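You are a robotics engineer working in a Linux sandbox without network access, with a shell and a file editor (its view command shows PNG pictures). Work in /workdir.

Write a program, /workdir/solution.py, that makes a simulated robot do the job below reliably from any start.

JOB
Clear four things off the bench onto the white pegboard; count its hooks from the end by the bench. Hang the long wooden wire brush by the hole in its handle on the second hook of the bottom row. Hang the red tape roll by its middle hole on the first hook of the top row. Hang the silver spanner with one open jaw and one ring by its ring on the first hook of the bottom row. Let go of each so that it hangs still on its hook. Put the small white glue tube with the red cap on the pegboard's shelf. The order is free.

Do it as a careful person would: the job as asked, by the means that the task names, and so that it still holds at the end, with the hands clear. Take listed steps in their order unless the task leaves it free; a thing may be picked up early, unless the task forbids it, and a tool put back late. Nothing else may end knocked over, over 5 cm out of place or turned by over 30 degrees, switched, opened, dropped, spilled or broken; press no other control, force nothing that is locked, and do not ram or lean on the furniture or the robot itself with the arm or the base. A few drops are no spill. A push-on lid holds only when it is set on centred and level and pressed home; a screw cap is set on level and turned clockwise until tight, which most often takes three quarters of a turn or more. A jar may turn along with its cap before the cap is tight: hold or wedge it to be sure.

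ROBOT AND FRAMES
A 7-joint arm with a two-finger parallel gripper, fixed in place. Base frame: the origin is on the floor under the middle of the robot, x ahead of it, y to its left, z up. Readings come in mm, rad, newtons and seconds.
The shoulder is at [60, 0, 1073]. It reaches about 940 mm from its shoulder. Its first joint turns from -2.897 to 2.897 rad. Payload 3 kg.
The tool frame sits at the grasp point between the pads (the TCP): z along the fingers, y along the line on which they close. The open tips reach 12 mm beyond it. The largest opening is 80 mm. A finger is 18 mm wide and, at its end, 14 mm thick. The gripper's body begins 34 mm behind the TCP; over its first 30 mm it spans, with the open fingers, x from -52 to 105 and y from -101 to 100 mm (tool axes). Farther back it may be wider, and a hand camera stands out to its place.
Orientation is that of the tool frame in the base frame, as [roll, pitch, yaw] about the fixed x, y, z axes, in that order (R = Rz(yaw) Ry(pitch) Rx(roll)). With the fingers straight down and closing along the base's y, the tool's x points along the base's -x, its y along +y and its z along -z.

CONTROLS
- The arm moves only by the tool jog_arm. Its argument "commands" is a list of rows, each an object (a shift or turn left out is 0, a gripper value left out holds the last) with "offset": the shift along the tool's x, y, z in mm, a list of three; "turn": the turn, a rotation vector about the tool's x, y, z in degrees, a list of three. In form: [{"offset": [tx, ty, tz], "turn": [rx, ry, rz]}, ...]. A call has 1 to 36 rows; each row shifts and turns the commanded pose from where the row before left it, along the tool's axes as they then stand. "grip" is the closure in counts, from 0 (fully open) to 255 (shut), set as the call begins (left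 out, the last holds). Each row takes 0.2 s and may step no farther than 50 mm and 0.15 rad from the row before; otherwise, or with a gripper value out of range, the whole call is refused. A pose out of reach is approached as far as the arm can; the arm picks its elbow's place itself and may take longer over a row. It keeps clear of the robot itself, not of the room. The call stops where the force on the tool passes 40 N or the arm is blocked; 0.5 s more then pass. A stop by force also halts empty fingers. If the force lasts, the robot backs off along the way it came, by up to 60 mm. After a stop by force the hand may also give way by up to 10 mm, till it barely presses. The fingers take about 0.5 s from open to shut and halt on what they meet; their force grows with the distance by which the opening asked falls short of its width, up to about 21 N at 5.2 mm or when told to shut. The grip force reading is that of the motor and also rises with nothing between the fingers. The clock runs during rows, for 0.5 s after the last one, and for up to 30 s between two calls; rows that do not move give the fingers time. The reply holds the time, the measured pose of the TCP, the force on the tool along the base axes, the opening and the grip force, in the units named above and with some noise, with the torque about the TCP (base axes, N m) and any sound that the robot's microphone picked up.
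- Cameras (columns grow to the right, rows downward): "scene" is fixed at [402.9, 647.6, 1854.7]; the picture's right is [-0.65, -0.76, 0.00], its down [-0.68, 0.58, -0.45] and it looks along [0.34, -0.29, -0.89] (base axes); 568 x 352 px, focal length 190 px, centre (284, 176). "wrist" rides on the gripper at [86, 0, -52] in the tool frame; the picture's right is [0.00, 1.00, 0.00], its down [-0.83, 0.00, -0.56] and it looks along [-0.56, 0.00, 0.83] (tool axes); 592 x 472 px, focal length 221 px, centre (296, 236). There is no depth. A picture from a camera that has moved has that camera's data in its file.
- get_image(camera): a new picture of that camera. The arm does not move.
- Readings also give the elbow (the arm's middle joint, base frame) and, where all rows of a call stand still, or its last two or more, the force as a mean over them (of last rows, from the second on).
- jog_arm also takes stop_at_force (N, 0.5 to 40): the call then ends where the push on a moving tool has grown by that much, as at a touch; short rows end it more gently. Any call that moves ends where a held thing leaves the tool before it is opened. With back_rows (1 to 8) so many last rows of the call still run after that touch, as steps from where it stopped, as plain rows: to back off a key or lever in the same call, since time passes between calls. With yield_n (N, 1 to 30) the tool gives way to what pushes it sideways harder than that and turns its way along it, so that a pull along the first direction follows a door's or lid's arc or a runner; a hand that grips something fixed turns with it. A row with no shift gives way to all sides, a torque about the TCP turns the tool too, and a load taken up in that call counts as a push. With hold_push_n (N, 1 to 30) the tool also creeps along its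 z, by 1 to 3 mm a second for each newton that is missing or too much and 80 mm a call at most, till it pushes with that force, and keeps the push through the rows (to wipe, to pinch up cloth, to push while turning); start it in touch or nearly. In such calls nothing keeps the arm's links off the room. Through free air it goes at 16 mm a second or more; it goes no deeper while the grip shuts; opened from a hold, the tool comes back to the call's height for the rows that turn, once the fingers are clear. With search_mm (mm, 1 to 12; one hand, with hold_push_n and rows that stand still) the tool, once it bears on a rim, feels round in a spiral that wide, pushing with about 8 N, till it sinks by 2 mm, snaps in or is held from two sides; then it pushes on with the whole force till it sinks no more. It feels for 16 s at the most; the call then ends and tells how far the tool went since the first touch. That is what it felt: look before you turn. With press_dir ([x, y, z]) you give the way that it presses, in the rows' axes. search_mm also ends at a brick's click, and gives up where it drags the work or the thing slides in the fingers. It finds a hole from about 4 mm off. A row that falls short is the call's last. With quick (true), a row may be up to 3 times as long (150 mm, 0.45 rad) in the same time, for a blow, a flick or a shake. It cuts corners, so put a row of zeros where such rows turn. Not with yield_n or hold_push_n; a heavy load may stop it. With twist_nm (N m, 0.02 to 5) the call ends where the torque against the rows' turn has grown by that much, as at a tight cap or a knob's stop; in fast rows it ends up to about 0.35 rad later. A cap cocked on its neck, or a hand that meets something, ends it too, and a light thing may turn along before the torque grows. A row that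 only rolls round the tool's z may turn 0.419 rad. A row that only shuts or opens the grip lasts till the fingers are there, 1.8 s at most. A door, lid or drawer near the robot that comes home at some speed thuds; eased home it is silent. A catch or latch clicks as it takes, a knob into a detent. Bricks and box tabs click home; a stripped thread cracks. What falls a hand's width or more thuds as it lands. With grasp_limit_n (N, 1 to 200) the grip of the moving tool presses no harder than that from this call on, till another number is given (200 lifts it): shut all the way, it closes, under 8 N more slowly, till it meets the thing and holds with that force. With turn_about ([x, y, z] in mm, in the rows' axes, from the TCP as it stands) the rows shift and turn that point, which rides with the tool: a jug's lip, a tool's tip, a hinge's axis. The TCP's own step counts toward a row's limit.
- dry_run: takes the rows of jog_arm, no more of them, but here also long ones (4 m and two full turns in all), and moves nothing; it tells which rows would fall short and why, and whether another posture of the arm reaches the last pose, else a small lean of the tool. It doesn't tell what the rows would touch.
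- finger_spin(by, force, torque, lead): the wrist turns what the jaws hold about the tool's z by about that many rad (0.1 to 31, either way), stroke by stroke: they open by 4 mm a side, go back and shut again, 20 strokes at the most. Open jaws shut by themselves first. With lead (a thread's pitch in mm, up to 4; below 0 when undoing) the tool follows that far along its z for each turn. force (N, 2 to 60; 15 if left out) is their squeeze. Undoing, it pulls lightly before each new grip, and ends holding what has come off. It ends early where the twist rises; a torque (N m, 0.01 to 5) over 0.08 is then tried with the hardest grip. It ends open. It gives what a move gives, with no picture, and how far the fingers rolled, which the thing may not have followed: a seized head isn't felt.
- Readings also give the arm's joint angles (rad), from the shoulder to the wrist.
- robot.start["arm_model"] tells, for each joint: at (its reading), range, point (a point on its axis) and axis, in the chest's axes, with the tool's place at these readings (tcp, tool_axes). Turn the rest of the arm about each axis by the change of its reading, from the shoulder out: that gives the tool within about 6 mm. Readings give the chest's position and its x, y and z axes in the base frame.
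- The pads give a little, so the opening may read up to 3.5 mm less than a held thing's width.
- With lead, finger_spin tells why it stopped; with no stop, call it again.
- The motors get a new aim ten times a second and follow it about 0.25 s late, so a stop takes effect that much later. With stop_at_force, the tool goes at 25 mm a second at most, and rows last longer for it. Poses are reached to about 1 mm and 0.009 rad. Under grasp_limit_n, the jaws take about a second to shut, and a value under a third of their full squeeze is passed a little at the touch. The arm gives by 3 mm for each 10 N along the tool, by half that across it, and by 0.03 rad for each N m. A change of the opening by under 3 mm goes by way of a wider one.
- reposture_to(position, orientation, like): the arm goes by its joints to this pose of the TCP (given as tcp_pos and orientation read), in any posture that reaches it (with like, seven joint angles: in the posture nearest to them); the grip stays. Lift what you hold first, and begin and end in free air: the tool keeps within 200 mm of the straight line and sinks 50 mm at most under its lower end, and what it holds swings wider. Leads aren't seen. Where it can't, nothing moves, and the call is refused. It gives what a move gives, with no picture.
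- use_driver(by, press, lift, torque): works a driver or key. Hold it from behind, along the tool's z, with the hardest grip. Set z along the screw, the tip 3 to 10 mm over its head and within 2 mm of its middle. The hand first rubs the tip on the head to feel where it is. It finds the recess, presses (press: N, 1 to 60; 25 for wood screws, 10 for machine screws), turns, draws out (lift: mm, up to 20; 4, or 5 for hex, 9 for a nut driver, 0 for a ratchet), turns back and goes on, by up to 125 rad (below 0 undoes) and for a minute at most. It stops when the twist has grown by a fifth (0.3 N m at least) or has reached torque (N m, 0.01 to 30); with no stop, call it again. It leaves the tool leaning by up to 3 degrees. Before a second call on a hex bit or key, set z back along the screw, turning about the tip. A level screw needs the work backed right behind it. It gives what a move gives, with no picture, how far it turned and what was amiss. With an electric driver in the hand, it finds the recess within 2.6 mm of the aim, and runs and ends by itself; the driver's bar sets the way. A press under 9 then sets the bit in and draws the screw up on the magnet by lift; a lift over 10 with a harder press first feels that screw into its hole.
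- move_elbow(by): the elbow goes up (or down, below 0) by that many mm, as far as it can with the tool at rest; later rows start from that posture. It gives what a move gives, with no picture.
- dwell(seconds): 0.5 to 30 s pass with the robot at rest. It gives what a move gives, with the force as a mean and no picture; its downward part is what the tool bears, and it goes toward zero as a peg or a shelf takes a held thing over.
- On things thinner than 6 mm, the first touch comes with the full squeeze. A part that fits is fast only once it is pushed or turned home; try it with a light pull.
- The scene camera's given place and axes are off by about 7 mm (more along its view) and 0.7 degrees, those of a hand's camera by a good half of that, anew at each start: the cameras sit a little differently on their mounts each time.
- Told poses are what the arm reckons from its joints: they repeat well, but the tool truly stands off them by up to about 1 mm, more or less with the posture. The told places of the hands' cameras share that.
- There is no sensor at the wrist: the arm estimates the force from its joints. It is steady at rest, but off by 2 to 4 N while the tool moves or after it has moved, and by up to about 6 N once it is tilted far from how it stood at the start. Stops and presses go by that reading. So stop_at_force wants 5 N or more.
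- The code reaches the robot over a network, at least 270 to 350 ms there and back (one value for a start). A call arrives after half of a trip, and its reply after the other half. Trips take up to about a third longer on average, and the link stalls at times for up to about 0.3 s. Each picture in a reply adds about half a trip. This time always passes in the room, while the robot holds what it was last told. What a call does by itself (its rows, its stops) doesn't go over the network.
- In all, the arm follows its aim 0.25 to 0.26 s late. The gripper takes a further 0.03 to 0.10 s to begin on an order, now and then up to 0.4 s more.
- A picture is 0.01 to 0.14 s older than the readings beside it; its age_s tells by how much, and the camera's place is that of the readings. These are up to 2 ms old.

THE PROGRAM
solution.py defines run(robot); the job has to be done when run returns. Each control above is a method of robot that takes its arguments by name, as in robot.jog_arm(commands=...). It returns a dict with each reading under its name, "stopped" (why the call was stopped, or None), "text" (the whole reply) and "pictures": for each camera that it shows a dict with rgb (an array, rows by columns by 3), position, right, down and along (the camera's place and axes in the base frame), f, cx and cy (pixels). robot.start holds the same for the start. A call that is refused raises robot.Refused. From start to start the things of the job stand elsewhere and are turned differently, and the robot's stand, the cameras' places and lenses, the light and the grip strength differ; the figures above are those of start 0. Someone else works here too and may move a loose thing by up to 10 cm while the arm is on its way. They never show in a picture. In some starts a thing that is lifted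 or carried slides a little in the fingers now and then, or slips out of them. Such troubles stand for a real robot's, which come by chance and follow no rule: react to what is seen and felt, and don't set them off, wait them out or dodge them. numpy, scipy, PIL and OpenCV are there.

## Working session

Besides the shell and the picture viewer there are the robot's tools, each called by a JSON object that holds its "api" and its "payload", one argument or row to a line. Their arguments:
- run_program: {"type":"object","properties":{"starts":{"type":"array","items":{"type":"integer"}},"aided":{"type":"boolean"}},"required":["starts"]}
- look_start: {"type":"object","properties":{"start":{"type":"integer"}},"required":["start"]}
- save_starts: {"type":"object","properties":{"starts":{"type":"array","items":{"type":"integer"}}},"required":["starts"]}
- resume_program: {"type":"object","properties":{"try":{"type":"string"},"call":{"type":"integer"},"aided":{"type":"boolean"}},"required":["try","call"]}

Start 0 reads:
time_s: 0.0
tcp_pos: [565.6, -87.6, 1306.4]
orientation: [3.142, 0.0, -3.141]
contact_force: [0.0, 0.0, 0.0]
torque: [0.0, 0.0, 0.0]
width: 79.9
grasp_force: 0.0
joint angles: [-0.093, -0.101, -0.073, 1.578, -0.007, 1.663, -0.166]
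elbow: [109.0, -10.9, 1396.2]
chest position: [0.0, 0.1, 1073.1]
chest axes: [[1.0, 0.0, 0.0], [0.0, 1.0, 0.0], [0.0, 0.0, 1.0]]
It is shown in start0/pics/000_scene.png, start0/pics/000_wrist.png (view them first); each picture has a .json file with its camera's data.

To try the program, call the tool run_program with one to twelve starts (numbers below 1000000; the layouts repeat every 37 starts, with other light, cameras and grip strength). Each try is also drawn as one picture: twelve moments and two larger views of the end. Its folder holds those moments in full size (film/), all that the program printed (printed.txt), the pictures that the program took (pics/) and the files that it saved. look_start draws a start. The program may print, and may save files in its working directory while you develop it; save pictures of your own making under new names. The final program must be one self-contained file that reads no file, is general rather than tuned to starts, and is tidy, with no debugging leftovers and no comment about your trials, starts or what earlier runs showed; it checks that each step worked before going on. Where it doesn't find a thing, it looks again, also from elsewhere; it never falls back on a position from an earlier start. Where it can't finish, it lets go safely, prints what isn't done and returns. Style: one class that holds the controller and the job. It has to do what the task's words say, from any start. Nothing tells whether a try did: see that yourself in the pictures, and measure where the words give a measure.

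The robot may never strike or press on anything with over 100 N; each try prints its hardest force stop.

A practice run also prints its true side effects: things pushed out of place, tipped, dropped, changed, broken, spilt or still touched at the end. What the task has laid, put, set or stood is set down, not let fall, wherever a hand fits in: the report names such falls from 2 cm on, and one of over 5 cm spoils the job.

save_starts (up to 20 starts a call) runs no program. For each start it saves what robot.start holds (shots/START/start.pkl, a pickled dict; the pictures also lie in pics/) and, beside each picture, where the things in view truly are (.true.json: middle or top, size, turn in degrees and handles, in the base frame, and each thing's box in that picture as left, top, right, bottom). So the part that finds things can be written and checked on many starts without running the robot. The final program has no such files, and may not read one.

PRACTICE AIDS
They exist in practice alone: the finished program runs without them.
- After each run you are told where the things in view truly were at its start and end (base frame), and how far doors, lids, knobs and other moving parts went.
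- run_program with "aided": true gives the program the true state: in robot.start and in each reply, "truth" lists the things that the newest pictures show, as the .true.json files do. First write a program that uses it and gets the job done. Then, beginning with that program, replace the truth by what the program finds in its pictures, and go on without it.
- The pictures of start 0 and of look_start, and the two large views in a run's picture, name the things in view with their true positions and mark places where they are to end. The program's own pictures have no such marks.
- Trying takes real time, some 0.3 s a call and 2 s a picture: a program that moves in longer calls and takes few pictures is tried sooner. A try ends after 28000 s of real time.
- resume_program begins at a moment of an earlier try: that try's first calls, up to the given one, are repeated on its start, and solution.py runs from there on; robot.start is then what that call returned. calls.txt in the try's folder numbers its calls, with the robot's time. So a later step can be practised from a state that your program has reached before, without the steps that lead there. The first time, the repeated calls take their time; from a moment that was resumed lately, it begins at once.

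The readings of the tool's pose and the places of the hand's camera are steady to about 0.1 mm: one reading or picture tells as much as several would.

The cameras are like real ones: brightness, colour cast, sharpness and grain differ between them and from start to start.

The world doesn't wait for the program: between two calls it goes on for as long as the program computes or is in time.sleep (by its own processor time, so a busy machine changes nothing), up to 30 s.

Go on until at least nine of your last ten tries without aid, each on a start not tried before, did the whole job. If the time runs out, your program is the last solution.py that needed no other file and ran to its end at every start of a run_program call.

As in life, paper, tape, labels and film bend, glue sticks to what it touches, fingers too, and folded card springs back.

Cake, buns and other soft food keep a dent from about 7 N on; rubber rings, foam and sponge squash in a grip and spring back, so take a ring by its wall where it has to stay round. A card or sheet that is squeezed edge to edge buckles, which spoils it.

```bash
cd /workdir; ls -laR . | head -50; cat start0/pics/*.json; nproc; free -g; python3 -V
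```

```text
.:
total 16
drwxr-xr-x  4 agent agent 4096 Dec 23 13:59 .
drwxr-xr-x 22 root  root  4096 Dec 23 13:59 ..
drwxr-xr-x  2 agent agent 4096 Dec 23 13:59 pics
drwxr-xr-x  3 agent agent 4096 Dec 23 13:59 start0

./pics:
total 8
drwxr-xr-x 2 agent agent 4096 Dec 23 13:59 .
drwxr-xr-x 4 agent agent 4096 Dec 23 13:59 ..

./start0:
total 12
drwxr-xr-x 3 agent agent 4096 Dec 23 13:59 .
drwxr-xr-x 4 agent agent 4096 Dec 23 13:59 ..
drwxr-xr-x 2 agent agent 4096 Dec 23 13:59 pics

./start0/pics:
total 680
drwxr-xr-x 2 agent agent   4096 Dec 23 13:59 .
drwxr-xr-x 3 agent agent   4096 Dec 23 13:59 ..
-rw-r--r-- 1 agent agent    196 Jan  1  1970 000_scene.json
-rw-r--r-- 1 agent agent 313153 Jan  1  1970 000_scene.png
-rw-r--r-- 1 agent agent    195 Jan  1  1970 000_wrist.json
-rw-r--r-- 1 agent agent 363772 Jan  1  1970 000_wrist.png
{"position": [402.9, 647.6, 1854.7], "right": [-0.6491, -0.7607, 0.0], "down": [-0.678, 0.5786, -0.4534], "along": [0.3449, -0.2943, -0.8913], "f": 189.7, "cx": 284.0, "cy": 176.0, "age_s": 0.122}{"position": [479.1, -86.3, 1358.8], "right": [0.0007, 1.0, -0.0008], "down": [0.8266, -0.0002, 0.5628], "along": [0.5628, -0.0011, -0.8266], "f": 221.0, "cx": 296.0, "cy": 236.0, "age_s": 0.128}2
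               total        used        free      shared  buff/cache   available
Mem:               3           0           3           0           0           3
Swap:              0           0           0
Python 3.13.15
```

View /workdir/start0/pics/000_scene.png

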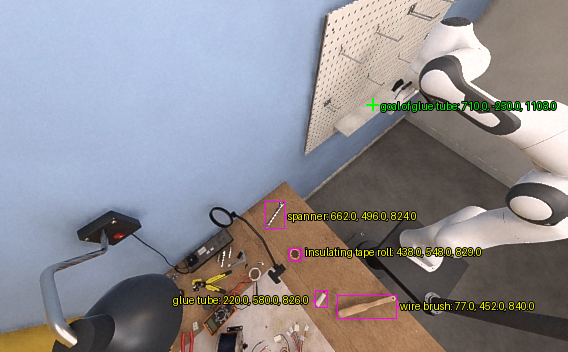

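View /workdir/start0/pics/000_wrist.png

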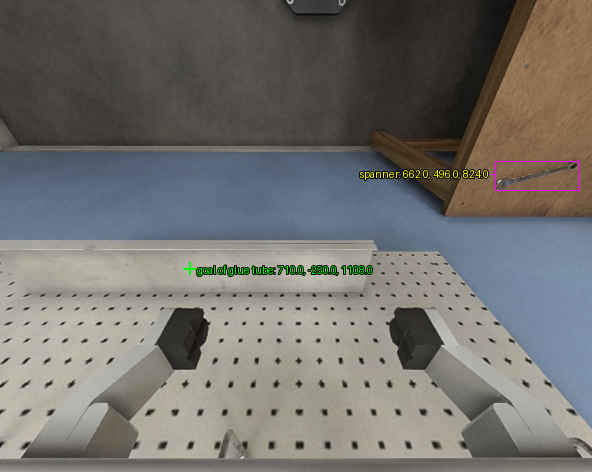

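{"api": "save_starts", "payload": {
  "starts": [0,1,2,3,4,5,6,7,8,9,10,11,12,13,14,15,16,17,18,19]
}}

```text
shots/0: start.pkl, pics/000_scene.true.json, pics/000_wrist.true.json
shots/1: start.pkl, pics/000_scene.true.json, pics/000_wrist.true.json
shots/2: start.pkl, pics/000_scene.true.json, pics/000_wrist.true.json
shots/3: start.pkl, pics/000_scene.true.json, pics/000_wrist.true.json
shots/4: start.pkl, pics/000_scene.true.json, pics/000_wrist.true.json
shots/5: start.pkl, pics/000_scene.true.json, pics/000_wrist.true.json
shots/6: start.pkl, pics/000_scene.true.json, pics/000_wrist.true.json
shots/7: start.pkl, pics/000_scene.true.json, pics/000_wrist.true.json
shots/8: start.pkl, pics/000_scene.true.json, pics/000_wrist.true.json
shots/9: start.pkl, pics/000_scene.true.json, pics/000_wrist.true.json
shots/10: start.pkl, pics/000_scene.true.json, pics/000_wrist.true.json
shots/11: start.pkl, pics/000_scene.true.json, pics/000_wrist.true.json
shots/12: start.pkl, pics/000_scene.true.json, pics/000_wrist.true.json
shots/13: start.pkl, pics/000_scene.true.json, pics/000_wrist.true.json
shots/14: start.pkl, pics/000_scene.true.json, pics/000_wrist.true.json
shots/15: start.pkl, pics/000_scene.true.json, pics/000_wrist.true.json
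shots/16: start.pkl, pics/000_scene.true.json, pics/000_wrist.true.json
shots/17: start.pkl, pics/000_scene.true.json, pics/000_wrist.true.json
shots/18: start.pkl, pics/000_scene.true.json, pics/000_wrist.true.json
shots/19: start.pkl, pics/000_scene.true.json, pics/000_wrist.true.json
```

{"api": "look_start", "payload": {
  "start": 1
}}

```text
time_s: 0.0
tcp_pos: [572.8, -14.8, 1306.8]
orientation: [-3.141, 0.001, -3.14]
contact_force: [0.0, 0.0, 0.0]
torque: [0.0, 0.0, 0.0]
width: 79.9
grasp_force: 0.0
joint angles: [-0.019, -0.101, -0.009, 1.578, 0.0, 1.663, -0.031]
elbow: [110.1, -1.9, 1396.0]
chest position: [0.1, 0.1, 1073.2]
chest axes: [[1.0, 0.0, 0.0], [0.0, 1.0, 0.0], [0.0, 0.0, 1.0]]
pictures: runs/002_start1/pics/000_scene.png, runs/002_start1/pics/000_wrist.png
```

{"api": "save_starts", "payload": {
  "starts": [20,21,22,23,24,25,26,27,28,29,30,31,32,33,34,35,36]
}}

```text
shots/20: start.pkl, pics/000_scene.true.json, pics/000_wrist.true.json
shots/21: start.pkl, pics/000_scene.true.json, pics/000_wrist.true.json
shots/22: start.pkl, pics/000_scene.true.json, pics/000_wrist.true.json
shots/23: start.pkl, pics/000_scene.true.json, pics/000_wrist.true.json
shots/24: start.pkl, pics/000_scene.true.json, pics/000_wrist.true.json
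shots/25: start.pkl, pics/000_scene.true.json, pics/000_wrist.true.json
shots/26: start.pkl, pics/000_scene.true.json, pics/000_wrist.true.json
shots/27: start.pkl, pics/000_scene.true.json, pics/000_wrist.true.json
shots/28: start.pkl, pics/000_scene.true.json, pics/000_wrist.true.json
shots/29: start.pkl, pics/000_scene.true.json, pics/000_wrist.true.json
shots/30: start.pkl, pics/000_scene.true.json, pics/000_wrist.true.json
shots/31: start.pkl, pics/000_scene.true.json, pics/000_wrist.true.json
shots/32: start.pkl, pics/000_scene.true.json, pics/000_wrist.true.json
shots/33: start.pkl, pics/000_scene.true.json, pics/000_wrist.true.json
shots/34: start.pkl, pics/000_scene.true.json, pics/000_wrist.true.json
shots/35: start.pkl, pics/000_scene.true.json, pics/000_wrist.true.json
shots/36: start.pkl, pics/000_scene.true.json, pics/000_wrist.true.json
```

```bash
cd /workdir; ls -R shots/0 runs; cat shots/0/pics/*.true.json; python3 -c "
import pickle
d=pickle.load(open('shots/0/start.pkl','rb'))
for k,v in d.items():
    if k!='pictures': print(k,':',v)
for c,p in d['pictures'].items():
    print(c,{k:(v if k!='rgb' else v.shape) for k,v in p.items()})
"; pip list 2>/dev/null
```

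```text
runs:
002_start1

runs/002_start1:
pics

runs/002_start1/pics:
000_scene.json
000_scene.png
000_wrist.json
000_wrist.png

shots/0:
pics
start.pkl

shots/0/pics:
000_scene.json
000_scene.png
000_scene.true.json
000_wrist.json
000_wrist.png
000_wrist.true.json
{"time_s": 0.0, "things": [{"name": "wire brush", "centre": [77.0, 452.0, 840.0], "size": [266.0, 30.0, 40.0], "yaw": 63.0, "tilt": 0, "foot_top_z": [820.0, 860.0], "handles": [[43.0, 384.0, 853.0]], "box": [337, 295, 396, 318]}, {"name": "bottom second pegboard hook", "top": [709.0, -136.0, 1303.0], "size": [6.0, 38.0], "yaw": -90.0}, {"name": "insulating tape roll", "centre": [438.0, 548.0, 829.0], "size": [56.0, 56.0, 18.0], "yaw": -101.0, "tilt": 0, "foot_top_z": [820.0, 837.0], "box": [289, 248, 301, 260]}, {"name": "top left pegboard hook", "top": [703.0, 118.0, 1507.0], "size": [6.0, 42.0], "yaw": -90.0}, {"name": "spanner", "centre": [662.0, 496.0, 824.0], "size": [174.0, 30.0, 9.0], "yaw": -72.0, "tilt": 1, "foot_top_z": [818.0, 829.0], "handles": [[662.0, 495.0, 824.0]], "box": [265, 201, 284, 228]}, {"name": "bottom left pegboard hook", "top": [726.0, 118.0, 1302.0], "size": [6.0, 25.0], "yaw": -90.0}, {"name": "glue tube", "centre": [220.0, 580.0, 826.0], "size": [72.0, 22.0, 17.0], "yaw": -80.0, "tilt": 9, "foot_top_z": [813.0, 840.0], "box": [315, 290, 327, 307]}, {"name": "pegboard shelf", "top": [710.0, -250.0, 1108.0], "size": [532.0, 90.0], "yaw": -90.0}]}{"time_s": 0.0, "things": [{"name": "wire brush", "centre": [77.0, 452.0, 840.0], "size": [266.0, 30.0, 40.0], "yaw": 63.0, "tilt": 0, "foot_top_z": [820.0, 860.0], "handles": [[43.0, 384.0, 853.0]]}, {"name": "bottom second pegboard hook", "top": [709.0, -136.0, 1303.0], "size": [6.0, 38.0], "yaw": -90.0}, {"name": "insulating tape roll",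 "centre": [438.0, 548.0, 829.0], "size": [56.0, 56.0, 18.0], "yaw": -101.0, "tilt": 0, "foot_top_z": [820.0, 837.0]}, {"name": "top left pegboard hook", "top": [703.0, 118.0, 1507.0], "size": [6.0, 42.0], "yaw": -90.0}, {"name": "spanner", "centre": [662.0, 496.0, 824.0], "size": [174.0, 30.0, 9.0], "yaw": -72.0, "tilt": 1, "foot_top_z": [818.0, 829.0], "handles": [[662.0, 495.0, 824.0]], "box": [495, 161, 579, 190]}, {"name": "bottom left pegboard hook", "top": [726.0, 118.0, 1302.0], "size": [6.0, 25.0], "yaw": -90.0}, {"name": "glue tube", "centre": [220.0, 580.0, 826.0], "size": [72.0, 22.0, 17.0], "yaw": -80.0, "tilt": 9, "foot_top_z": [813.0, 840.0]}, {"name": "pegboard shelf", "top": [710.0, -250.0, 1108.0], "size": [532.0, 90.0], "yaw": -90.0}]}stopped : None
text : time_s: 0.0
tcp_pos: [565.6, -87.6, 1306.4]
orientation: [3.142, 0.0, -3.141]
contact_force: [0.0, 0.0, 0.0]
torque: [0.0, 0.0, 0.0]
width: 79.9
grasp_force: 0.0
joint angles: [-0.093, -0.101, -0.073, 1.578, -0.007, 1.663, -0.166]
elbow: [109.0, -10.9, 1396.2]
chest position: [0.0, 0.1, 1073.1]
chest axes: [[1.0, 0.0, 0.0], [0.0, 1.0, 0.0], [0.0, 0.0, 1.0]]
time_s : 0.0
tcp_pos : [565.6, -87.6, 1306.4]
orientation : [3.142, 0.0, -3.141]
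contact_force : [0.0, 0.0, 0.0]
torque : [0.0, 0.0, 0.0]
width : 79.9
grasp_force : 0.0
joint angles : [-0.093, -0.101, -0.073, 1.578, -0.007, 1.663, -0.166]
elbow : [109.0, -10.9, 1396.2]
chest position : [0.0, 0.1, 1073.1]
chest axes : [[1.0, 0.0, 0.0], [0.0, 1.0, 0.0], [0.0, 0.0, 1.0]]
arm_model : {'at': [-0.09198, -0.10105, -0.0733, 1.57848, -0.00733, 1.66312, -0.16528], 'range': [[-2.86234, 2.86234], [-1.72788, 1.72788], [-2.86234, 2.86234], [0.10472, 3.03687], [-2.86234, 2.86234], [-0.57596, 3.12414], [-3.64774, 2.07694]], 'point': [[60.0, 0.0, 0.0], [60.0, 0.0, 0.0], [28.3, 2.9, 314.4], [109.2, -10.6, 322.7], [478.7, -72.9, 440.5], [478.7, -72.9, 440.5], [565.5, -87.4, 333.6]], 'axis': [[0.0, 0.0, 1.0], [0.0918, 0.9958, 0.0], [-0.1004, 0.0093, 0.9949], [0.1641, 0.9864, 0.0074], [0.9821, -0.164, 0.0929], [0.1647, 0.9863, 0.0], [0.0007, -0.0001, -1.0]], 'slides': [False, False, False, False, False, False, False], 'tcp': [565.6, -87.4, 233.6], 'tool_axes': [[-1.0, 0.0001, -0.0007], [0.0001, 1.0, -0.0001], [0.0007, -0.0001, -1.0]]}
scene {'position': array([ 402.9,  647.6, 1854.7]), 'right': array([-0.6491, -0.7607,  0.    ]), 'down': array([-0.678 ,  0.5786, -0.4534]), 'along': array([ 0.3449, -0.2943, -0.8913]), 'f': 189.7, 'cx': 284.0, 'cy': 176.0, 'age_s': 0.122, 'rgb': (352, 568, 3)}
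wrist {'position': array([ 479.1,  -86.3, 1358.8]), 'right': array([ 7.e-04,  1.e+00, -8.e-04]), 'down': array([ 8.266e-01, -2.000e-04,  5.628e-01]), 'along': array([ 0.5628, -0.0011, -0.8266]), 'f': 221.0, 'cx': 296.0, 'cy': 236.0, 'age_s': 0.128, 'rgb': (472, 592, 3)}
```

```bash
cd /workdir; python3 -c "
import pickle,json
import numpy as np
for n in ['wire brush','insulating tape roll','spanner','glue tube','bottom left pegboard hook','bottom second pegboard hook','top left pegboard hook','pegboard shelf']:
  print(n)
  for s in range(37):
    t=json.load(open(f'shots/{s}/pics/000_scene.true.json'))['things']
    for x in t:
        if x['name']==n: print(s,*[v for k,v in x.items() if k not in('name','box')])
for s in range(37):
    d=pickle.load(open(f'shots/{s}/start.pkl','rb'))
    p=d['pictures']
    print(s,d['tcp_pos'],d['chest position'],p['scene']['position'],p['scene']['along'],p['scene']['f'],p['wrist']['f'], len(json.load(open(f'shots/{s}/pics/000_scene.true.json'))['things']))
"; python3 -c "import cv2,scipy,numpy;print(cv2.__version__,scipy.__version__,numpy.__version__)"; python3 -c "import torch"; python3 -c "import sklearn"; python3 -c "import matplotlib"; which gcc g++
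```

```text
wire brush
0 [77.0, 452.0, 840.0] [266.0, 30.0, 40.0] 63.0 0 [820.0, 860.0] [[43.0, 384.0, 853.0]]
1 [284.0, 495.0, 840.0] [266.0, 30.0, 40.0] 32.0 0 [820.0, 860.0] [[220.0, 454.0, 853.0]]
2 [200.0, 628.0, 840.0] [266.0, 30.0, 40.0] -78.0 0 [820.0, 860.0] [[185.0, 702.0, 853.0]]
3 [331.0, 358.0, 840.0] [266.0, 30.0, 40.0] -166.0 0 [820.0, 860.0] [[405.0, 376.0, 853.0]]
4 [570.0, 156.0, 840.0] [266.0, 30.0, 40.0] -70.0 0 [820.0, 860.0] [[544.0, 227.0, 853.0]]
5 [50.0, 500.0, 840.0] [266.0, 30.0, 40.0] 122.0 0 [820.0, 860.0] [[90.0, 436.0, 853.0]]
6 [159.0, 525.0, 840.0] [266.0, 30.0, 40.0] 70.0 0 [820.0, 860.0] [[133.0, 454.0, 853.0]]
7 [1.0, 557.0, 840.0] [266.0, 30.0, 40.0] 98.0 0 [820.0, 860.0] [[11.0, 482.0, 853.0]]
8 [34.0, 648.0, 840.0] [266.0, 30.0, 40.0] -65.0 0 [820.0, 860.0] [[2.0, 717.0, 853.0]]
9 [220.0, 450.0, 840.0] [266.0, 30.0, 40.0] 0.0 0 [820.0, 860.0] [[144.0, 450.0, 853.0]]
10 [363.0, 415.0, 840.0] [266.0, 30.0, 40.0] 35.0 0 [820.0, 860.0] [[300.0, 371.0, 853.0]]
11 [198.0, 558.0, 840.0] [266.0, 30.0, 40.0] -50.0 0 [820.0, 860.0] [[149.0, 616.0, 853.0]]
12 [246.0, 485.0, 840.0] [266.0, 30.0, 40.0] -122.0 0 [820.0, 860.0] [[286.0, 550.0, 853.0]]
13 [123.0, 398.0, 840.0] [266.0, 30.0, 40.0] 151.0 0 [820.0, 860.0] [[189.0, 361.0, 853.0]]
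14 [99.0, 634.0, 840.0] [266.0, 30.0, 40.0] 138.0 0 [820.0, 860.0] [[155.0, 583.0, 853.0]]
15 [329.0, 467.0, 840.0] [266.0, 30.0, 40.0] -56.0 0 [820.0, 860.0] [[287.0, 530.0, 853.0]]
16 [187.0, 546.0, 840.0] [266.0, 30.0, 40.0] 92.0 0 [820.0, 860.0] [[190.0, 470.0, 853.0]]
17 [137.0, 419.0, 840.0] [266.0, 30.0, 40.0] 24.0 0 [820.0, 860.0] [[68.0, 388.0, 853.0]]
18 [219.0, 474.0, 840.0] [266.0, 30.0, 40.0] 121.0 0 [820.0, 860.0] [[258.0, 409.0, 853.0]]
19 [127.0, 483.0, 840.0] [266.0, 30.0, 40.0] 36.0 0 [820.0, 860.0] [[65.0, 439.0, 853.0]]
20 [347.0, 540.0, 840.0] [266.0, 30.0, 40.0] -179.0 0 [820.0, 860.0] [[423.0, 542.0, 853.0]]
21 [278.0, 716.0, 840.0] [266.0, 30.0, 40.0] -93.0 0 [820.0, 860.0] [[282.0, 792.0, 853.0]]
22 [143.0, 456.0, 840.0] [266.0, 30.0, 40.0] -178.0 0 [820.0, 860.0] [[219.0, 459.0, 853.0]]
23 [188.0, 522.0, 840.0] [266.0, 30.0, 40.0] 40.0 0 [820.0, 860.0] [[130.0, 473.0, 853.0]]
24 [445.0, 209.0, 840.0] [266.0, 30.0, 40.0] 99.0 0 [820.0, 860.0] [[456.0, 134.0, 853.0]]
25 [452.0, 241.0, 840.0] [266.0, 30.0, 40.0] 171.0 0 [820.0, 860.0] [[527.0, 230.0, 853.0]]
26 [33.0, 428.0, 840.0] [266.0, 30.0, 40.0] 28.0 0 [820.0, 860.0] [[-34.0, 393.0, 853.0]]
27 [442.0, 284.0, 840.0] [266.0, 30.0, 40.0] -110.0 0 [820.0, 860.0] [[467.0, 355.0, 853.0]]
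28 [177.0, 434.0, 840.0] [266.0, 30.0, 40.0] 2.0 0 [820.0, 860.0] [[101.0, 432.0, 853.0]]
29 [148.0, 578.0, 840.0] [266.0, 30.0, 40.0] -105.0 0 [820.0, 860.0] [[168.0, 651.0, 853.0]]
30 [212.0, 596.0, 840.0] [266.0, 30.0, 40.0] 156.0 0 [820.0, 860.0] [[281.0, 565.0, 853.0]]
31 [508.0, 313.0, 840.0] [266.0, 30.0, 40.0] -67.0 0 [820.0, 860.0] [[478.0, 383.0, 853.0]]
32 [443.0, 264.0, 840.0] [266.0, 30.0, 40.0] -100.0 0 [820.0, 860.0] [[456.0, 339.0, 853.0]]
33 [349.0, 592.0, 840.0] [266.0, 30.0, 40.0] 104.0 0 [820.0, 860.0] [[368.0, 518.0, 853.0]]
34 [564.0, 377.0, 840.0] [266.0, 30.0, 40.0] -19.0 0 [820.0, 860.0] [[492.0, 401.0, 853.0]]
35 [214.0, 619.0, 840.0] [266.0, 30.0, 40.0] -12.0 0 [820.0, 860.0] [[140.0, 635.0, 853.0]]
36 [209.0, 541.0, 840.0] [266.0, 30.0, 40.0] 8.0 0 [820.0, 860.0] [[134.0, 530.0, 853.0]]
insulating tape roll
0 [438.0, 548.0, 829.0] [56.0, 56.0, 18.0] -101.0 0 [820.0, 837.0]
1 [460.0, 664.0, 829.0] [56.0, 56.0, 18.0] -54.0 0 [820.0, 837.0]
2 [456.0, 613.0, 829.0] [56.0, 56.0, 18.0] -179.0 0 [820.0, 837.0]
3 [668.0, 529.0, 829.0] [56.0, 56.0, 18.0] -152.0 0 [820.0, 837.0]
4 [872.0, 25.0, 829.0] [56.0, 56.0, 18.0] 126.0 0 [820.0, 837.0]
5 [262.0, 560.0, 829.0] [56.0, 56.0, 18.0] 176.0 0 [820.0, 837.0]
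6 [470.0, 606.0, 829.0] [56.0, 56.0, 18.0] 21.0 0 [820.0, 837.0]
7 [377.0, 676.0, 829.0] [56.0, 56.0, 18.0] 68.0 0 [820.0, 837.0]
8 [361.0, 637.0, 829.0] [56.0, 56.0, 18.0] 168.0 0 [820.0, 837.0]
9 [455.0, 541.0, 829.0] [56.0, 56.0, 18.0] 87.0 0 [820.0, 837.0]
10 [750.0, 180.0, 829.0] [56.0, 56.0, 18.0] -141.0 0 [820.0, 837.0]
11 [487.0, 464.0, 829.0] [56.0, 56.0, 18.0] -121.0 0 [820.0, 837.0]
12 [510.0, 556.0, 829.0] [56.0, 56.0, 18.0] -179.0 0 [820.0, 837.0]
13 [604.0, 489.0, 829.0] [56.0, 56.0, 18.0] 26.0 0 [820.0, 837.0]
14 [436.0, 574.0, 829.0] [56.0, 56.0, 18.0] -64.0 0 [820.0, 837.0]
15 [521.0, 558.0, 829.0] [56.0, 56.0, 18.0] -2.0 0 [820.0, 837.0]
16 [400.0, 527.0, 829.0] [56.0, 56.0, 18.0] 150.0 0 [820.0, 837.0]
17 [603.0, 612.0, 829.0] [56.0, 56.0, 18.0] 0.0 0 [820.0, 837.0]
18 [547.0, 523.0, 829.0] [56.0, 56.0, 18.0] -99.0 0 [820.0, 837.0]
19 [519.0, 580.0, 829.0] [56.0, 56.0, 18.0] -43.0 0 [820.0, 837.0]
20 [529.0, 596.0, 829.0] [56.0, 56.0, 18.0] -88.0 0 [820.0, 837.0]
21 [378.0, 684.0, 829.0] [56.0, 56.0, 18.0] -121.0 0 [820.0, 837.0]
22 [500.0, 547.0, 829.0] [56.0, 56.0, 18.0] 77.0 0 [820.0, 837.0]
23 [488.0, 555.0, 829.0] [56.0, 56.0, 18.0] 9.0 0 [820.0, 837.0]
24 [706.0, 0.0, 829.0] [56.0, 56.0, 18.0] 97.0 0 [820.0, 837.0]
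25 [750.0, -124.0, 829.0] [56.0, 56.0, 18.0] -73.0 0 [820.0, 837.0]
26 [388.0, 644.0, 829.0] [56.0, 56.0, 18.0] -3.0 0 [820.0, 837.0]
27 [808.0, 70.0, 829.0] [56.0, 56.0, 18.0] 160.0 0 [820.0, 837.0]
28 [520.0, 547.0, 829.0] [56.0, 56.0, 18.0] 65.0 0 [820.0, 837.0]
29 [557.0, 628.0, 829.0] [56.0, 56.0, 18.0] 87.0 0 [820.0, 837.0]
30 [156.0, 777.0, 829.0] [56.0, 56.0, 18.0] -179.0 0 [820.0, 837.0]
31 [779.0, 93.0, 829.0] [56.0, 56.0, 18.0] -16.0 0 [820.0, 837.0]
32 [610.0, 187.0, 829.0] [56.0, 56.0, 18.0] 5.0 0 [820.0, 837.0]
33 [523.0, 591.0, 829.0] [56.0, 56.0, 18.0] -44.0 0 [820.0, 837.0]
34 [788.0, 177.0, 829.0] [56.0, 56.0, 18.0] -110.0 0 [820.0, 837.0]
35 [395.0, 623.0, 829.0] [56.0, 56.0, 18.0] -167.0 0 [820.0, 837.0]
36 [510.0, 547.0, 829.0] [56.0, 56.0, 18.0] 136.0 0 [820.0, 837.0]
spanner
0 [662.0, 496.0, 824.0] [174.0, 30.0, 9.0] -72.0 1 [818.0, 829.0] [[662.0, 495.0, 824.0]]
1 [604.0, 476.0, 824.0] [174.0, 30.0, 9.0] -26.0 1 [818.0, 829.0] [[604.0, 475.0, 824.0]]
2 [591.0, 631.0, 824.0] [174.0, 30.0, 9.0] -139.0 1 [818.0, 829.0] [[590.0, 631.0, 824.0]]
3 [556.0, 436.0, 824.0] [174.0, 30.0, 9.0] -180.0 1 [818.0, 829.0] [[555.0, 437.0, 824.0]]
4 [757.0, 75.0, 824.0] [174.0, 30.0, 9.0] -111.0 1 [818.0, 829.0] [[756.0, 75.0, 824.0]]
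5 [669.0, 564.0, 824.0] [174.0, 30.0, 9.0] 65.0 1 [818.0, 829.0] [[670.0, 564.0, 824.0]]
6 [673.0, 592.0, 824.0] [174.0, 30.0, 9.0] 56.0 1 [818.0, 829.0] [[674.0, 592.0, 824.0]]
7 [548.0, 688.0, 824.0] [174.0, 30.0, 9.0] -126.0 1 [818.0, 829.0] [[547.0, 688.0, 824.0]]
8 [507.0, 596.0, 824.0] [174.0, 30.0, 9.0] 58.0 1 [818.0, 829.0] [[508.0, 596.0, 824.0]]
9 [632.0, 600.0, 824.0] [174.0, 30.0, 9.0] 19.0 1 [818.0, 829.0] [[633.0, 600.0, 824.0]]
10 [646.0, 115.0, 824.0] [174.0, 30.0, 9.0] -9.0 1 [818.0, 829.0] [[646.0, 114.0, 824.0]]
11 [710.0, 409.0, 824.0] [174.0, 30.0, 9.0] -38.0 1 [818.0, 829.0] [[710.0, 408.0, 824.0]]
12 [616.0, 618.0, 824.0] [174.0, 30.0, 9.0] -60.0 1 [818.0, 829.0] [[616.0, 617.0, 824.0]]
13 [459.0, 589.0, 824.0] [174.0, 30.0, 9.0] -174.0 1 [818.0, 829.0] [[458.0, 590.0, 824.0]]
14 [498.0, 468.0, 824.0] [174.0, 30.0, 9.0] -16.0 1 [818.0, 829.0] [[499.0, 467.0, 824.0]]
15 [696.0, 387.0, 824.0] [174.0, 30.0, 9.0] -168.0 1 [818.0, 829.0] [[695.0, 387.0, 824.0]]
16 [504.0, 491.0, 824.0] [174.0, 30.0, 9.0] 101.0 1 [818.0, 829.0] [[505.0, 492.0, 824.0]]
17 [588.0, 416.0, 824.0] [174.0, 30.0, 9.0] 150.0 1 [818.0, 829.0] [[588.0, 417.0, 824.0]]
18 [674.0, 460.0, 824.0] [174.0, 30.0, 9.0] 100.0 1 [818.0, 829.0] [[675.0, 461.0, 824.0]]
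19 [498.0, 448.0, 824.0] [174.0, 30.0, 9.0] 172.0 1 [818.0, 829.0] [[497.0, 449.0, 824.0]]
20 [683.0, 593.0, 824.0] [174.0, 30.0, 9.0] 11.0 1 [818.0, 829.0] [[684.0, 592.0, 824.0]]
21 [552.0, 482.0, 824.0] [174.0, 30.0, 9.0] -174.0 1 [818.0, 829.0] [[551.0, 483.0, 824.0]]
22 [695.0, 364.0, 824.0] [174.0, 30.0, 9.0] -8.0 1 [818.0, 829.0] [[696.0, 364.0, 824.0]]
23 [726.0, 506.0, 824.0] [174.0, 30.0, 9.0] 163.0 1 [818.0, 829.0] [[726.0, 507.0, 824.0]]
24 [821.0, -282.0, 824.0] [174.0, 30.0, 9.0] -132.0 1 [818.0, 829.0] [[820.0, -282.0, 824.0]]
25 [610.0, -112.0, 824.0] [174.0, 30.0, 9.0] -49.0 1 [818.0, 829.0] [[609.0, -113.0, 824.0]]
26 [460.0, 528.0, 824.0] [174.0, 30.0, 9.0] -80.0 1 [818.0, 829.0] [[459.0, 527.0, 824.0]]
27 [808.0, -144.0, 824.0] [174.0, 30.0, 9.0] 10.0 1 [818.0, 829.0] [[809.0, -144.0, 824.0]]
28 [673.0, 547.0, 824.0] [174.0, 30.0, 9.0] 73.0 1 [818.0, 829.0] [[674.0, 547.0, 824.0]]
29 [687.0, 501.0, 824.0] [174.0, 30.0, 9.0] 125.0 1 [818.0, 829.0] [[687.0, 502.0, 824.0]]
30 [510.0, 611.0, 824.0] [174.0, 30.0, 9.0] 143.0 1 [818.0, 829.0] [[510.0, 612.0, 824.0]]
31 [890.0, -97.0, 824.0] [174.0, 30.0, 9.0] -162.0 1 [818.0, 829.0] [[889.0, -96.0, 824.0]]
32 [776.0, -115.0, 824.0] [174.0, 30.0, 9.0] -8.0 1 [818.0, 829.0] [[777.0, -115.0, 824.0]]
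33 [685.0, 585.0, 824.0] [174.0, 30.0, 9.0] 31.0 1 [818.0, 829.0] [[686.0, 585.0, 824.0]]
34 [872.0, -49.0, 824.0] [174.0, 30.0, 9.0] 5.0 1 [818.0, 829.0] [[873.0, -49.0, 824.0]]
35 [549.0, 623.0, 824.0] [174.0, 30.0, 9.0] 7.0 1 [818.0, 829.0] [[550.0, 622.0, 824.0]]
36 [400.0, 386.0, 824.0] [174.0, 30.0, 9.0] -177.0 1 [818.0, 829.0] [[399.0, 387.0, 824.0]]
glue tube
0 [220.0, 580.0, 826.0] [72.0, 22.0, 17.0] -80.0 9 [813.0, 840.0]
1 [177.0, 635.0, 826.0] [72.0, 22.0, 17.0] -114.0 9 [813.0, 840.0]
2 [373.0, 615.0, 826.0] [72.0, 22.0, 17.0] -11.0 9 [813.0, 840.0]
3 [466.0, 519.0, 826.0] [72.0, 22.0, 17.0] -176.0 9 [813.0, 840.0]
4 [593.0, 281.0, 826.0] [72.0, 22.0, 17.0] -49.0 9 [813.0, 840.0]
5 [175.0, 489.0, 826.0] [72.0, 22.0, 17.0] 62.0 9 [813.0, 840.0]
6 [267.0, 629.0, 826.0] [72.0, 22.0, 17.0] -53.0 9 [813.0, 840.0]
7 [124.0, 609.0, 826.0] [72.0, 22.0, 17.0] 65.0 9 [813.0, 840.0]
8 [222.0, 695.0, 826.0] [72.0, 22.0, 17.0] -161.0 9 [813.0, 840.0]
9 [195.0, 534.0, 826.0] [72.0, 22.0, 17.0] 70.0 9 [813.0, 840.0]
10 [477.0, 188.0, 826.0] [72.0, 22.0, 17.0] -179.0 9 [813.0, 840.0]
11 [412.0, 589.0, 826.0] [72.0, 22.0, 17.0] -145.0 9 [813.0, 840.0]
12 [394.0, 570.0, 826.0] [72.0, 22.0, 17.0] 132.0 9 [813.0, 840.0]
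13 [112.0, 575.0, 826.0] [72.0, 22.0, 17.0] 151.0 9 [813.0, 840.0]
14 [391.0, 668.0, 826.0] [72.0, 22.0, 17.0] 171.0 9 [813.0, 840.0]
15 [196.0, 524.0, 826.0] [72.0, 22.0, 17.0] 115.0 9 [813.0, 840.0]
16 [84.0, 603.0, 826.0] [72.0, 22.0, 17.0] -155.0 9 [813.0, 840.0]
17 [327.0, 502.0, 826.0] [72.0, 22.0, 17.0] 170.0 9 [813.0, 840.0]
18 [405.0, 403.0, 826.0] [72.0, 22.0, 17.0] -114.0 9 [813.0, 840.0]
19 [317.0, 444.0, 826.0] [72.0, 22.0, 17.0] -141.0 9 [813.0, 840.0]
20 [59.0, 513.0, 826.0] [72.0, 22.0, 17.0] 178.0 9 [813.0, 840.0]
21 [188.0, 609.0, 826.0] [72.0, 22.0, 17.0] -51.0 9 [813.0, 840.0]
22 [509.0, 436.0, 826.0] [72.0, 22.0, 17.0] 158.0 9 [813.0, 840.0]
23 [374.0, 511.0, 826.0] [72.0, 22.0, 17.0] 40.0 9 [813.0, 840.0]
24 [722.0, 109.0, 826.0] [72.0, 22.0, 17.0] 154.0 9 [813.0, 840.0]
25 [645.0, 102.0, 826.0] [72.0, 22.0, 17.0] 8.0 9 [813.0, 840.0]
26 [239.0, 388.0, 826.0] [72.0, 22.0, 17.0] 160.0 9 [813.0, 840.0]
27 [648.0, 177.0, 826.0] [72.0, 22.0, 17.0] 49.0 9 [813.0, 840.0]
28 [134.0, 519.0, 826.0] [72.0, 22.0, 17.0] 18.0 9 [813.0, 840.0]
29 [377.0, 497.0, 826.0] [72.0, 22.0, 17.0] 28.0 9 [813.0, 840.0]
30 [-11.0, 732.0, 826.0] [72.0, 22.0, 17.0] -174.0 9 [813.0, 840.0]
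31 [713.0, 119.0, 826.0] [72.0, 22.0, 17.0] 45.0 9 [813.0, 840.0]
32 [407.0, 75.0, 826.0] [72.0, 22.0, 17.0] 162.0 9 [813.0, 840.0]
33 [118.0, 576.0, 826.0] [72.0, 22.0, 17.0] -52.0 9 [813.0, 840.0]
34 [552.0, 189.0, 826.0] [72.0, 22.0, 17.0] -149.0 9 [813.0, 840.0]
35 [437.0, 390.0, 826.0] [72.0, 22.0, 17.0] -2.0 9 [813.0, 840.0]
36 [222.0, 630.0, 826.0] [72.0, 22.0, 17.0] 18.0 9 [813.0, 840.0]
bottom left pegboard hook
0 [726.0, 118.0, 1302.0] [6.0, 25.0] -90.0
1 [676.0, 218.0, 1302.0] [6.0, 25.0] -90.0
2 [676.0, 168.0, 1302.0] [6.0, 25.0] -90.0
3 [776.0, 118.0, 1302.0] [6.0, 25.0] -90.0
4 [668.0, -359.0, 1302.0] [6.0, 25.0] -135.0
5 [676.0, 118.0, 1302.0] [6.0, 25.0] -90.0
6 [676.0, 218.0, 1302.0] [6.0, 25.0] -90.0
7 [576.0, 218.0, 1302.0] [6.0, 25.0] -90.0
8 [576.0, 318.0, 1302.0] [6.0, 25.0] -90.0
9 [676.0, 168.0, 1302.0] [6.0, 25.0] -90.0
10 [562.0, -253.0, 1302.0] [6.0, 25.0] -135.0
11 [726.0, 118.0, 1302.0] [6.0, 25.0] -90.0
12 [726.0, 168.0, 1302.0] [6.0, 25.0] -90.0
13 [726.0, 118.0, 1302.0] [6.0, 25.0] -90.0
14 [676.0, 218.0, 1302.0] [6.0, 25.0] -90.0
15 [726.0, 118.0, 1302.0] [6.0, 25.0] -90.0
16 [676.0, 168.0, 1302.0] [6.0, 25.0] -90.0
17 [726.0, 168.0, 1302.0] [6.0, 25.0] -90.0
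18 [726.0, 168.0, 1302.0] [6.0, 25.0] -90.0
19 [726.0, 118.0, 1302.0] [6.0, 25.0] -90.0
20 [726.0, 218.0, 1302.0] [6.0, 25.0] -90.0
21 [676.0, 218.0, 1302.0] [6.0, 25.0] -90.0
22 [726.0, 118.0, 1302.0] [6.0, 25.0] -90.0
23 [776.0, 118.0, 1302.0] [6.0, 25.0] -90.0
24 [632.0, -465.0, 1302.0] [6.0, 25.0] -135.0
25 [597.0, -430.0, 1302.0] [6.0, 25.0] -135.0
26 [526.0, 168.0, 1302.0] [6.0, 25.0] -90.0
27 [668.0, -430.0, 1302.0] [6.0, 25.0] -135.0
28 [726.0, 118.0, 1302.0] [6.0, 25.0] -90.0
29 [726.0, 168.0, 1302.0] [6.0, 25.0] -90.0
30 [576.0, 318.0, 1302.0] [6.0, 25.0] -90.0
31 [632.0, -394.0, 1302.0] [6.0, 25.0] -135.0
32 [597.0, -430.0, 1302.0] [6.0, 25.0] -135.0
33 [726.0, 168.0, 1302.0] [6.0, 25.0] -90.0
34 [632.0, -324.0, 1302.0] [6.0, 25.0] -135.0
35 [776.0, 168.0, 1302.0] [6.0, 25.0] -90.0
36 [676.0, 168.0, 1302.0] [6.0, 25.0] -90.0
bottom second pegboard hook
0 [709.0, -136.0, 1303.0] [6.0, 38.0] -90.0
1 [659.0, -36.0, 1303.0] [6.0, 38.0] -90.0
2 [659.0, -86.0, 1303.0] [6.0, 38.0] -90.0
3 [759.0, -136.0, 1303.0] [6.0, 38.0] -90.0
4 [476.0, -527.0, 1303.0] [6.0, 38.0] -135.0
5 [659.0, -136.0, 1303.0] [6.0, 38.0] -90.0
6 [659.0, -36.0, 1303.0] [6.0, 38.0] -90.0
7 [559.0, -36.0, 1303.0] [6.0, 38.0] -90.0
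8 [559.0, 64.0, 1303.0] [6.0, 38.0] -90.0
9 [659.0, -86.0, 1303.0] [6.0, 38.0] -90.0
10 [370.0, -421.0, 1303.0] [6.0, 38.0] -135.0
11 [709.0, -136.0, 1303.0] [6.0, 38.0] -90.0
12 [709.0, -86.0, 1303.0] [6.0, 38.0] -90.0
13 [709.0, -136.0, 1303.0] [6.0, 38.0] -90.0
14 [659.0, -36.0, 1303.0] [6.0, 38.0] -90.0
15 [709.0, -136.0, 1303.0] [6.0, 38.0] -90.0
16 [659.0, -86.0, 1303.0] [6.0, 38.0] -90.0
17 [709.0, -86.0, 1303.0] [6.0, 38.0] -90.0
18 [709.0, -86.0, 1303.0] [6.0, 38.0] -90.0
19 [709.0, -136.0, 1303.0] [6.0, 38.0] -90.0
20 [709.0, -36.0, 1303.0] [6.0, 38.0] -90.0
21 [659.0, -36.0, 1303.0] [6.0, 38.0] -90.0
22 [709.0, -136.0, 1303.0] [6.0, 38.0] -90.0
23 [759.0, -136.0, 1303.0] [6.0, 38.0] -90.0
24 [441.0, -633.0, 1303.0] [6.0, 38.0] -135.0
25 [406.0, -597.0, 1303.0] [6.0, 38.0] -135.0
26 [509.0, -86.0, 1303.0] [6.0, 38.0] -90.0
27 [476.0, -597.0, 1303.0] [6.0, 38.0] -135.0
28 [709.0, -136.0, 1303.0] [6.0, 38.0] -90.0
29 [709.0, -86.0, 1303.0] [6.0, 38.0] -90.0
30 [559.0, 64.0, 1303.0] [6.0, 38.0] -90.0
31 [441.0, -562.0, 1303.0] [6.0, 38.0] -135.0
32 [406.0, -597.0, 1303.0] [6.0, 38.0] -135.0
33 [709.0, -86.0, 1303.0] [6.0, 38.0] -90.0
34 [441.0, -491.0, 1303.0] [6.0, 38.0] -135.0
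35 [759.0, -86.0, 1303.0] [6.0, 38.0] -90.0
36 [659.0, -86.0, 1303.0] [6.0, 38.0] -90.0
top left pegboard hook
0 [703.0, 118.0, 1507.0] [6.0, 42.0] -90.0
1 [653.0, 218.0, 1507.0] [6.0, 42.0] -90.0
2 [653.0, 168.0, 1507.0] [6.0, 42.0] -90.0
3 [753.0, 118.0, 1507.0] [6.0, 42.0] -90.0
4 [651.0, -342.0, 1507.0] [6.0, 42.0] -135.0
5 [653.0, 118.0, 1507.0] [6.0, 42.0] -90.0
6 [653.0, 218.0, 1507.0] [6.0, 42.0] -90.0
7 [553.0, 218.0, 1507.0] [6.0, 42.0] -90.0
8 [553.0, 318.0, 1507.0] [6.0, 42.0] -90.0
9 [653.0, 168.0, 1507.0] [6.0, 42.0] -90.0
10 [545.0, -236.0, 1507.0] [6.0, 42.0] -135.0
11 [703.0, 118.0, 1507.0] [6.0, 42.0] -90.0
12 [703.0, 168.0, 1507.0] [6.0, 42.0] -90.0
13 [703.0, 118.0, 1507.0] [6.0, 42.0] -90.0
14 [653.0, 218.0, 1507.0] [6.0, 42.0] -90.0
15 [703.0, 118.0, 1507.0] [6.0, 42.0] -90.0
16 [653.0, 168.0, 1507.0] [6.0, 42.0] -90.0
17 [703.0, 168.0, 1507.0] [6.0, 42.0] -90.0
18 [703.0, 168.0, 1507.0] [6.0, 42.0] -90.0
19 [703.0, 118.0, 1507.0] [6.0, 42.0] -90.0
20 [703.0, 218.0, 1507.0] [6.0, 42.0] -90.0
21 [653.0, 218.0, 1507.0] [6.0, 42.0] -90.0
22 [703.0, 118.0, 1507.0] [6.0, 42.0] -90.0
23 [753.0, 118.0, 1507.0] [6.0, 42.0] -90.0
24 [616.0, -448.0, 1507.0] [6.0, 42.0] -135.0
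25 [580.0, -413.0, 1507.0] [6.0, 42.0] -135.0
26 [503.0, 168.0, 1507.0] [6.0, 42.0] -90.0
27 [651.0, -413.0, 1507.0] [6.0, 42.0] -135.0
28 [703.0, 118.0, 1507.0] [6.0, 42.0] -90.0
29 [703.0, 168.0, 1507.0] [6.0, 42.0] -90.0
30 [553.0, 318.0, 1507.0] [6.0, 42.0] -90.0
31 [616.0, -378.0, 1507.0] [6.0, 42.0] -135.0
32 [580.0, -413.0, 1507.0] [6.0, 42.0] -135.0
33 [703.0, 168.0, 1507.0] [6.0, 42.0] -90.0
34 [616.0, -307.0, 1507.0] [6.0, 42.0] -135.0
35 [753.0, 168.0, 1507.0] [6.0, 42.0] -90.0
36 [653.0, 168.0, 1507.0] [6.0, 42.0] -90.0
pegboard shelf
0 [710.0, -250.0, 1108.0] [532.0, 90.0] -90.0
1 [660.0, -150.0, 1108.0] [532.0, 90.0] -90.0
2 [660.0, -200.0, 1108.0] [532.0, 90.0] -90.0
3 [760.0, -250.0, 1108.0] [532.0, 90.0] -90.0
4 [396.0, -608.0, 1108.0] [532.0, 90.0] -135.0
5 [660.0, -250.0, 1108.0] [532.0, 90.0] -90.0
6 [660.0, -150.0, 1108.0] [532.0, 90.0] -90.0
7 [560.0, -150.0, 1108.0] [532.0, 90.0] -90.0
8 [560.0, -50.0, 1108.0] [532.0, 90.0] -90.0
9 [660.0, -200.0, 1108.0] [532.0, 90.0] -90.0
10 [290.0, -502.0, 1108.0] [532.0, 90.0] -135.0
11 [710.0, -250.0, 1108.0] [532.0, 90.0] -90.0
12 [710.0, -200.0, 1108.0] [532.0, 90.0] -90.0
13 [710.0, -250.0, 1108.0] [532.0, 90.0] -90.0
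14 [660.0, -150.0, 1108.0] [532.0, 90.0] -90.0
15 [710.0, -250.0, 1108.0] [532.0, 90.0] -90.0
16 [660.0, -200.0, 1108.0] [532.0, 90.0] -90.0
17 [710.0, -200.0, 1108.0] [532.0, 90.0] -90.0
18 [710.0, -200.0, 1108.0] [532.0, 90.0] -90.0
19 [710.0, -250.0, 1108.0] [532.0, 90.0] -90.0
20 [710.0, -150.0, 1108.0] [532.0, 90.0] -90.0
21 [660.0, -150.0, 1108.0] [532.0, 90.0] -90.0
22 [710.0, -250.0, 1108.0] [532.0, 90.0] -90.0
23 [760.0, -250.0, 1108.0] [532.0, 90.0] -90.0
24 [361.0, -715.0, 1108.0] [532.0, 90.0] -135.0
25 [326.0, -679.0, 1108.0] [532.0, 90.0] -135.0
26 [510.0, -200.0, 1108.0] [532.0, 90.0] -90.0
27 [396.0, -679.0, 1108.0] [532.0, 90.0] -135.0
28 [710.0, -250.0, 1108.0] [532.0, 90.0] -90.0
29 [710.0, -200.0, 1108.0] [532.0, 90.0] -90.0
30 [560.0, -50.0, 1108.0] [532.0, 90.0] -90.0
31 [361.0, -644.0, 1108.0] [532.0, 90.0] -135.0
32 [326.0, -679.0, 1108.0] [532.0, 90.0] -135.0
33 [710.0, -200.0, 1108.0] [532.0, 90.0] -90.0
34 [361.0, -573.0, 1108.0] [532.0, 90.0] -135.0
35 [760.0, -200.0, 1108.0] [532.0, 90.0] -90.0
36 [660.0, -200.0, 1108.0] [532.0, 90.0] -90.0
0 [565.6, -87.6, 1306.4] [0.0, 0.1, 1073.1] [ 402.9  647.6 1854.7] [ 0.3449 -0.2943 -0.8913] 189.7 221.0 8
1 [572.8, -14.8, 1306.8] [0.1, 0.1, 1073.2] [ 222.8  646.5 1695.2] [ 0.3371 -0.4315 -0.8368] 202.4 221.0 8
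2 [572.3, -30.9, 1306.2] [-0.1, -0.1, 1073.0] [ 402.2  646.2 1695.1] [ 0.2619 -0.4685 -0.8437] 188.7 221.0 8
3 [557.3, -124.5, 1306.2] [0.1, -0.1, 1073.2] [  52.3  644.7 1696.2] [ 0.2772 -0.6525 -0.7053] 279.6 221.0 8
4 [566.3, 83.0, 1306.2] [0.0, 0.2, 1073.0] [ 219.8 -496.  1854.9] [-0.0269  0.4995 -0.8659] 188.7 221.0 8
5 [569.2, -64.5, 1306.4] [0.1, 0.0, 1072.9] [ 399.   645.1 1695.5] [-0.1248 -0.589  -0.7985] 213.1 221.0 8
6 [572.6, -10.0, 1306.1] [-0.1, 0.2, 1073.0] [ 402.1  648.  1854.3] [ 0.2558 -0.2521 -0.9333] 250.3 221.0 8
7 [449.2, 44.6, 1306.1] [0.2, -0.1, 1073.0] [ 401.9  648.5 1854.2] [ 0.2293 -0.1842 -0.9558] 220.5 221.0 8
8 [444.3, 77.1, 1305.7] [-0.1, 0.0, 1073.1] [ 398.9  646.5 1854.7] [-0.1347 -0.4217 -0.8967] 286.0 221.0 8
9 [570.7, -50.9, 1306.3] [-0.1, -0.1, 1073.0] [ 397.7  645.  1695.9] [-0.2809 -0.6152 -0.7366] 188.7 221.0 8
10 [561.8, -106.8, 1306.3] [0.0, 0.0, 1073.0] [  51.8 -498.  1854.3] [ 0.2224  0.242  -0.9445] 219.4 221.0 8
11 [562.5, -104.9, 1306.4] [0.0, 0.0, 1073.1] [  55.2  649.7 1855.7] [ 0.6371 -0.0351 -0.7699] 220.9 221.0 8
12 [569.3, -62.5, 1306.3] [-0.1, -0.1, 1072.9] [  55.   649.1 1855.6] [ 0.6123 -0.1015 -0.7841] 267.3 221.0 8
13 [566.1, -84.6, 1306.4] [-0.2, -0.3, 1073.0] [ 221.4  645.3 1695.4] [ 0.1681 -0.5787 -0.798 ] 222.3 221.0 8
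14 [573.2, -3.5, 1305.8] [-0.0, -0.1, 1073.0] [ 399.3  646.3 1694.8] [-0.0958 -0.4563 -0.8847] 209.0 221.0 8
15 [561.8, -108.2, 1306.6] [-0.1, -0.1, 1073.1] [ 224.1  648.1 1855.2] [ 0.502  -0.2335 -0.8327] 238.1 221.0 8
16 [571.8, -32.6, 1306.0] [0.0, 0.2, 1073.0] [ 218.4  645.3 1855.6] [-0.1997 -0.5746 -0.7937] 201.4 221.0 8
17 [567.1, -77.4, 1306.2] [0.1, -0.0, 1072.9] [  52.6  645.4 1695.8] [ 0.3138 -0.5656 -0.7626] 220.4 221.0 8
18 [565.8, -86.8, 1306.5] [-0.1, 0.2, 1073.1] [ 398.8  645.5 1695.2] [-0.1481 -0.5429 -0.8266] 225.6 221.0 8
19 [563.0, -98.0, 1306.3] [0.0, -0.1, 1073.1] [ 400.   645.2 1695.4] [-0.0045 -0.5839 -0.8118] 239.9 221.0 8
20 [572.0, -30.9, 1306.4] [0.0, -0.0, 1073.1] [  53.3  646.4 1855.4] [ 0.393  -0.4299 -0.8129] 268.1 221.0 8
21 [573.2, 2.6, 1306.1] [0.1, 0.0, 1073.1] [ 396.8  645.8 1855.8] [-0.3911 -0.5192 -0.7599] 188.7 221.0 8
22 [559.1, -118.1, 1306.0] [-0.0, -0.1, 1073.0] [ 220.1  644.3 1696.1] [ 0.0096 -0.6968 -0.7172] 201.9 221.0 8
23 [562.9, -102.6, 1306.7] [-0.1, 0.0, 1072.8] [ 219.5  645.5 1855.2] [-0.0608 -0.5507 -0.8325] 241.6 221.0 8
24 [573.3, -6.5, 1306.1] [0.1, 0.2, 1073.0] [  54.4 -648.5 1855.3] [ 0.5414  0.1844 -0.8203] 248.2 221.0 8
25 [573.2, -5.7, 1306.3] [-0.0, -0.1, 1073.0] [  55.4 -498.4 1696.1] [ 0.661   0.1929 -0.7252] 250.9 221.0 9
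26 [339.9, -2.4, 1306.1] [-0.0, 0.1, 1073.1] [ 219.1  496.6 1854.6] [-0.116  -0.4185 -0.9008] 213.8 221.0 8
27 [571.5, 38.4, 1306.6] [0.1, 0.2, 1072.9] [  54.3 -496.4 1856.1] [ 0.5292  0.4363 -0.7277] 249.4 221.0 8
28 [564.6, -93.2, 1306.2] [-0.1, -0.0, 1073.0] [ 221.1  495.5 1695.3] [ 0.1349 -0.5535 -0.8219] 202.6 221.0 8
29 [569.1, -64.7, 1305.7] [0.1, -0.1, 1073.0] [ 399.6  646.4 1694.7] [-0.0551 -0.4401 -0.8963] 188.7 221.0 8
30 [440.6, -94.3, 1305.7] [0.1, -0.1, 1072.9] [  54.1  649.1 1855. ] [ 0.4967 -0.1157 -0.8601] 215.2 221.0 8
31 [570.1, 56.8, 1305.9] [-0.2, 0.1, 1072.9] [  52.1 -496.9 1854.7] [ 0.2601  0.3767 -0.8891] 188.7 221.0 8
32 [573.1, 5.6, 1306.0] [-0.0, 0.1, 1073.2] [  55.  -648.4 1855.7] [ 0.6062  0.1972 -0.7705] 263.9 221.0 9
33 [570.6, -49.1, 1306.4] [0.0, -0.1, 1073.2] [ 223.8  647.6 1695.2] [ 0.4669 -0.2974 -0.8328] 194.6 221.0 8
34 [561.7, 109.0, 1306.0] [0.1, -0.0, 1072.9] [  51.1 -645.5 1855.3] [ 0.1354  0.5496 -0.8244] 188.7 221.0 8
35 [568.9, -66.3, 1306.3] [0.0, 0.1, 1073.1] [ 401.6  646.9 1854.7] [ 0.1938 -0.3818 -0.9037] 245.0 221.0 8
36 [571.2, -47.2, 1305.8] [0.2, -0.2, 1073.0] [ 397.4  645.6 1695.7] [-0.3202 -0.5456 -0.7745] 188.7 221.0 8
4.12.0 1.16.1 2.3.5Traceback (most recent call last):
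  File "<string>", line 1, in <module>
    import torch
ModuleNotFoundError: No module named 'torch'
Traceback (most recent call last):
  File "<string>", line 1, in <module>
    import sklearn
ModuleNotFoundError: No module named 'sklearn'
Traceback (most recent call last):
  File "<string>", line 1, in <module>
    import matplotlib
ModuleNotFoundError: No module named 'matplotlib'
which: no gcc in (/usr/local/sbin:/usr/local/bin:/usr/sbin:/usr/bin:/sbin:/bin)
which: no g++ in (/usr/local/sbin:/usr/local/bin:/usr/sbin:/usr/bin:/sbin:/bin)
```

```bash
cd /workdir; mkdir -p dev v; python3 -c "
import pickle,json
import numpy as np,cv2
from PIL import Image
ims=[pickle.load(open(f'shots/{s}/start.pkl','rb'))['pictures']['scene']['rgb'] for s in range(12)]
Image.fromarray(np.vstack([np.hstack(ims[i*3:i*3+3]) for i in range(4)])).save('v/a.png')
Image.fromarray(cv2.resize(ims[0],None,fx=3,fy=3,interpolation=cv2.INTER_CUBIC)).save('v/b.png')
"
```

```text
(no output)
```

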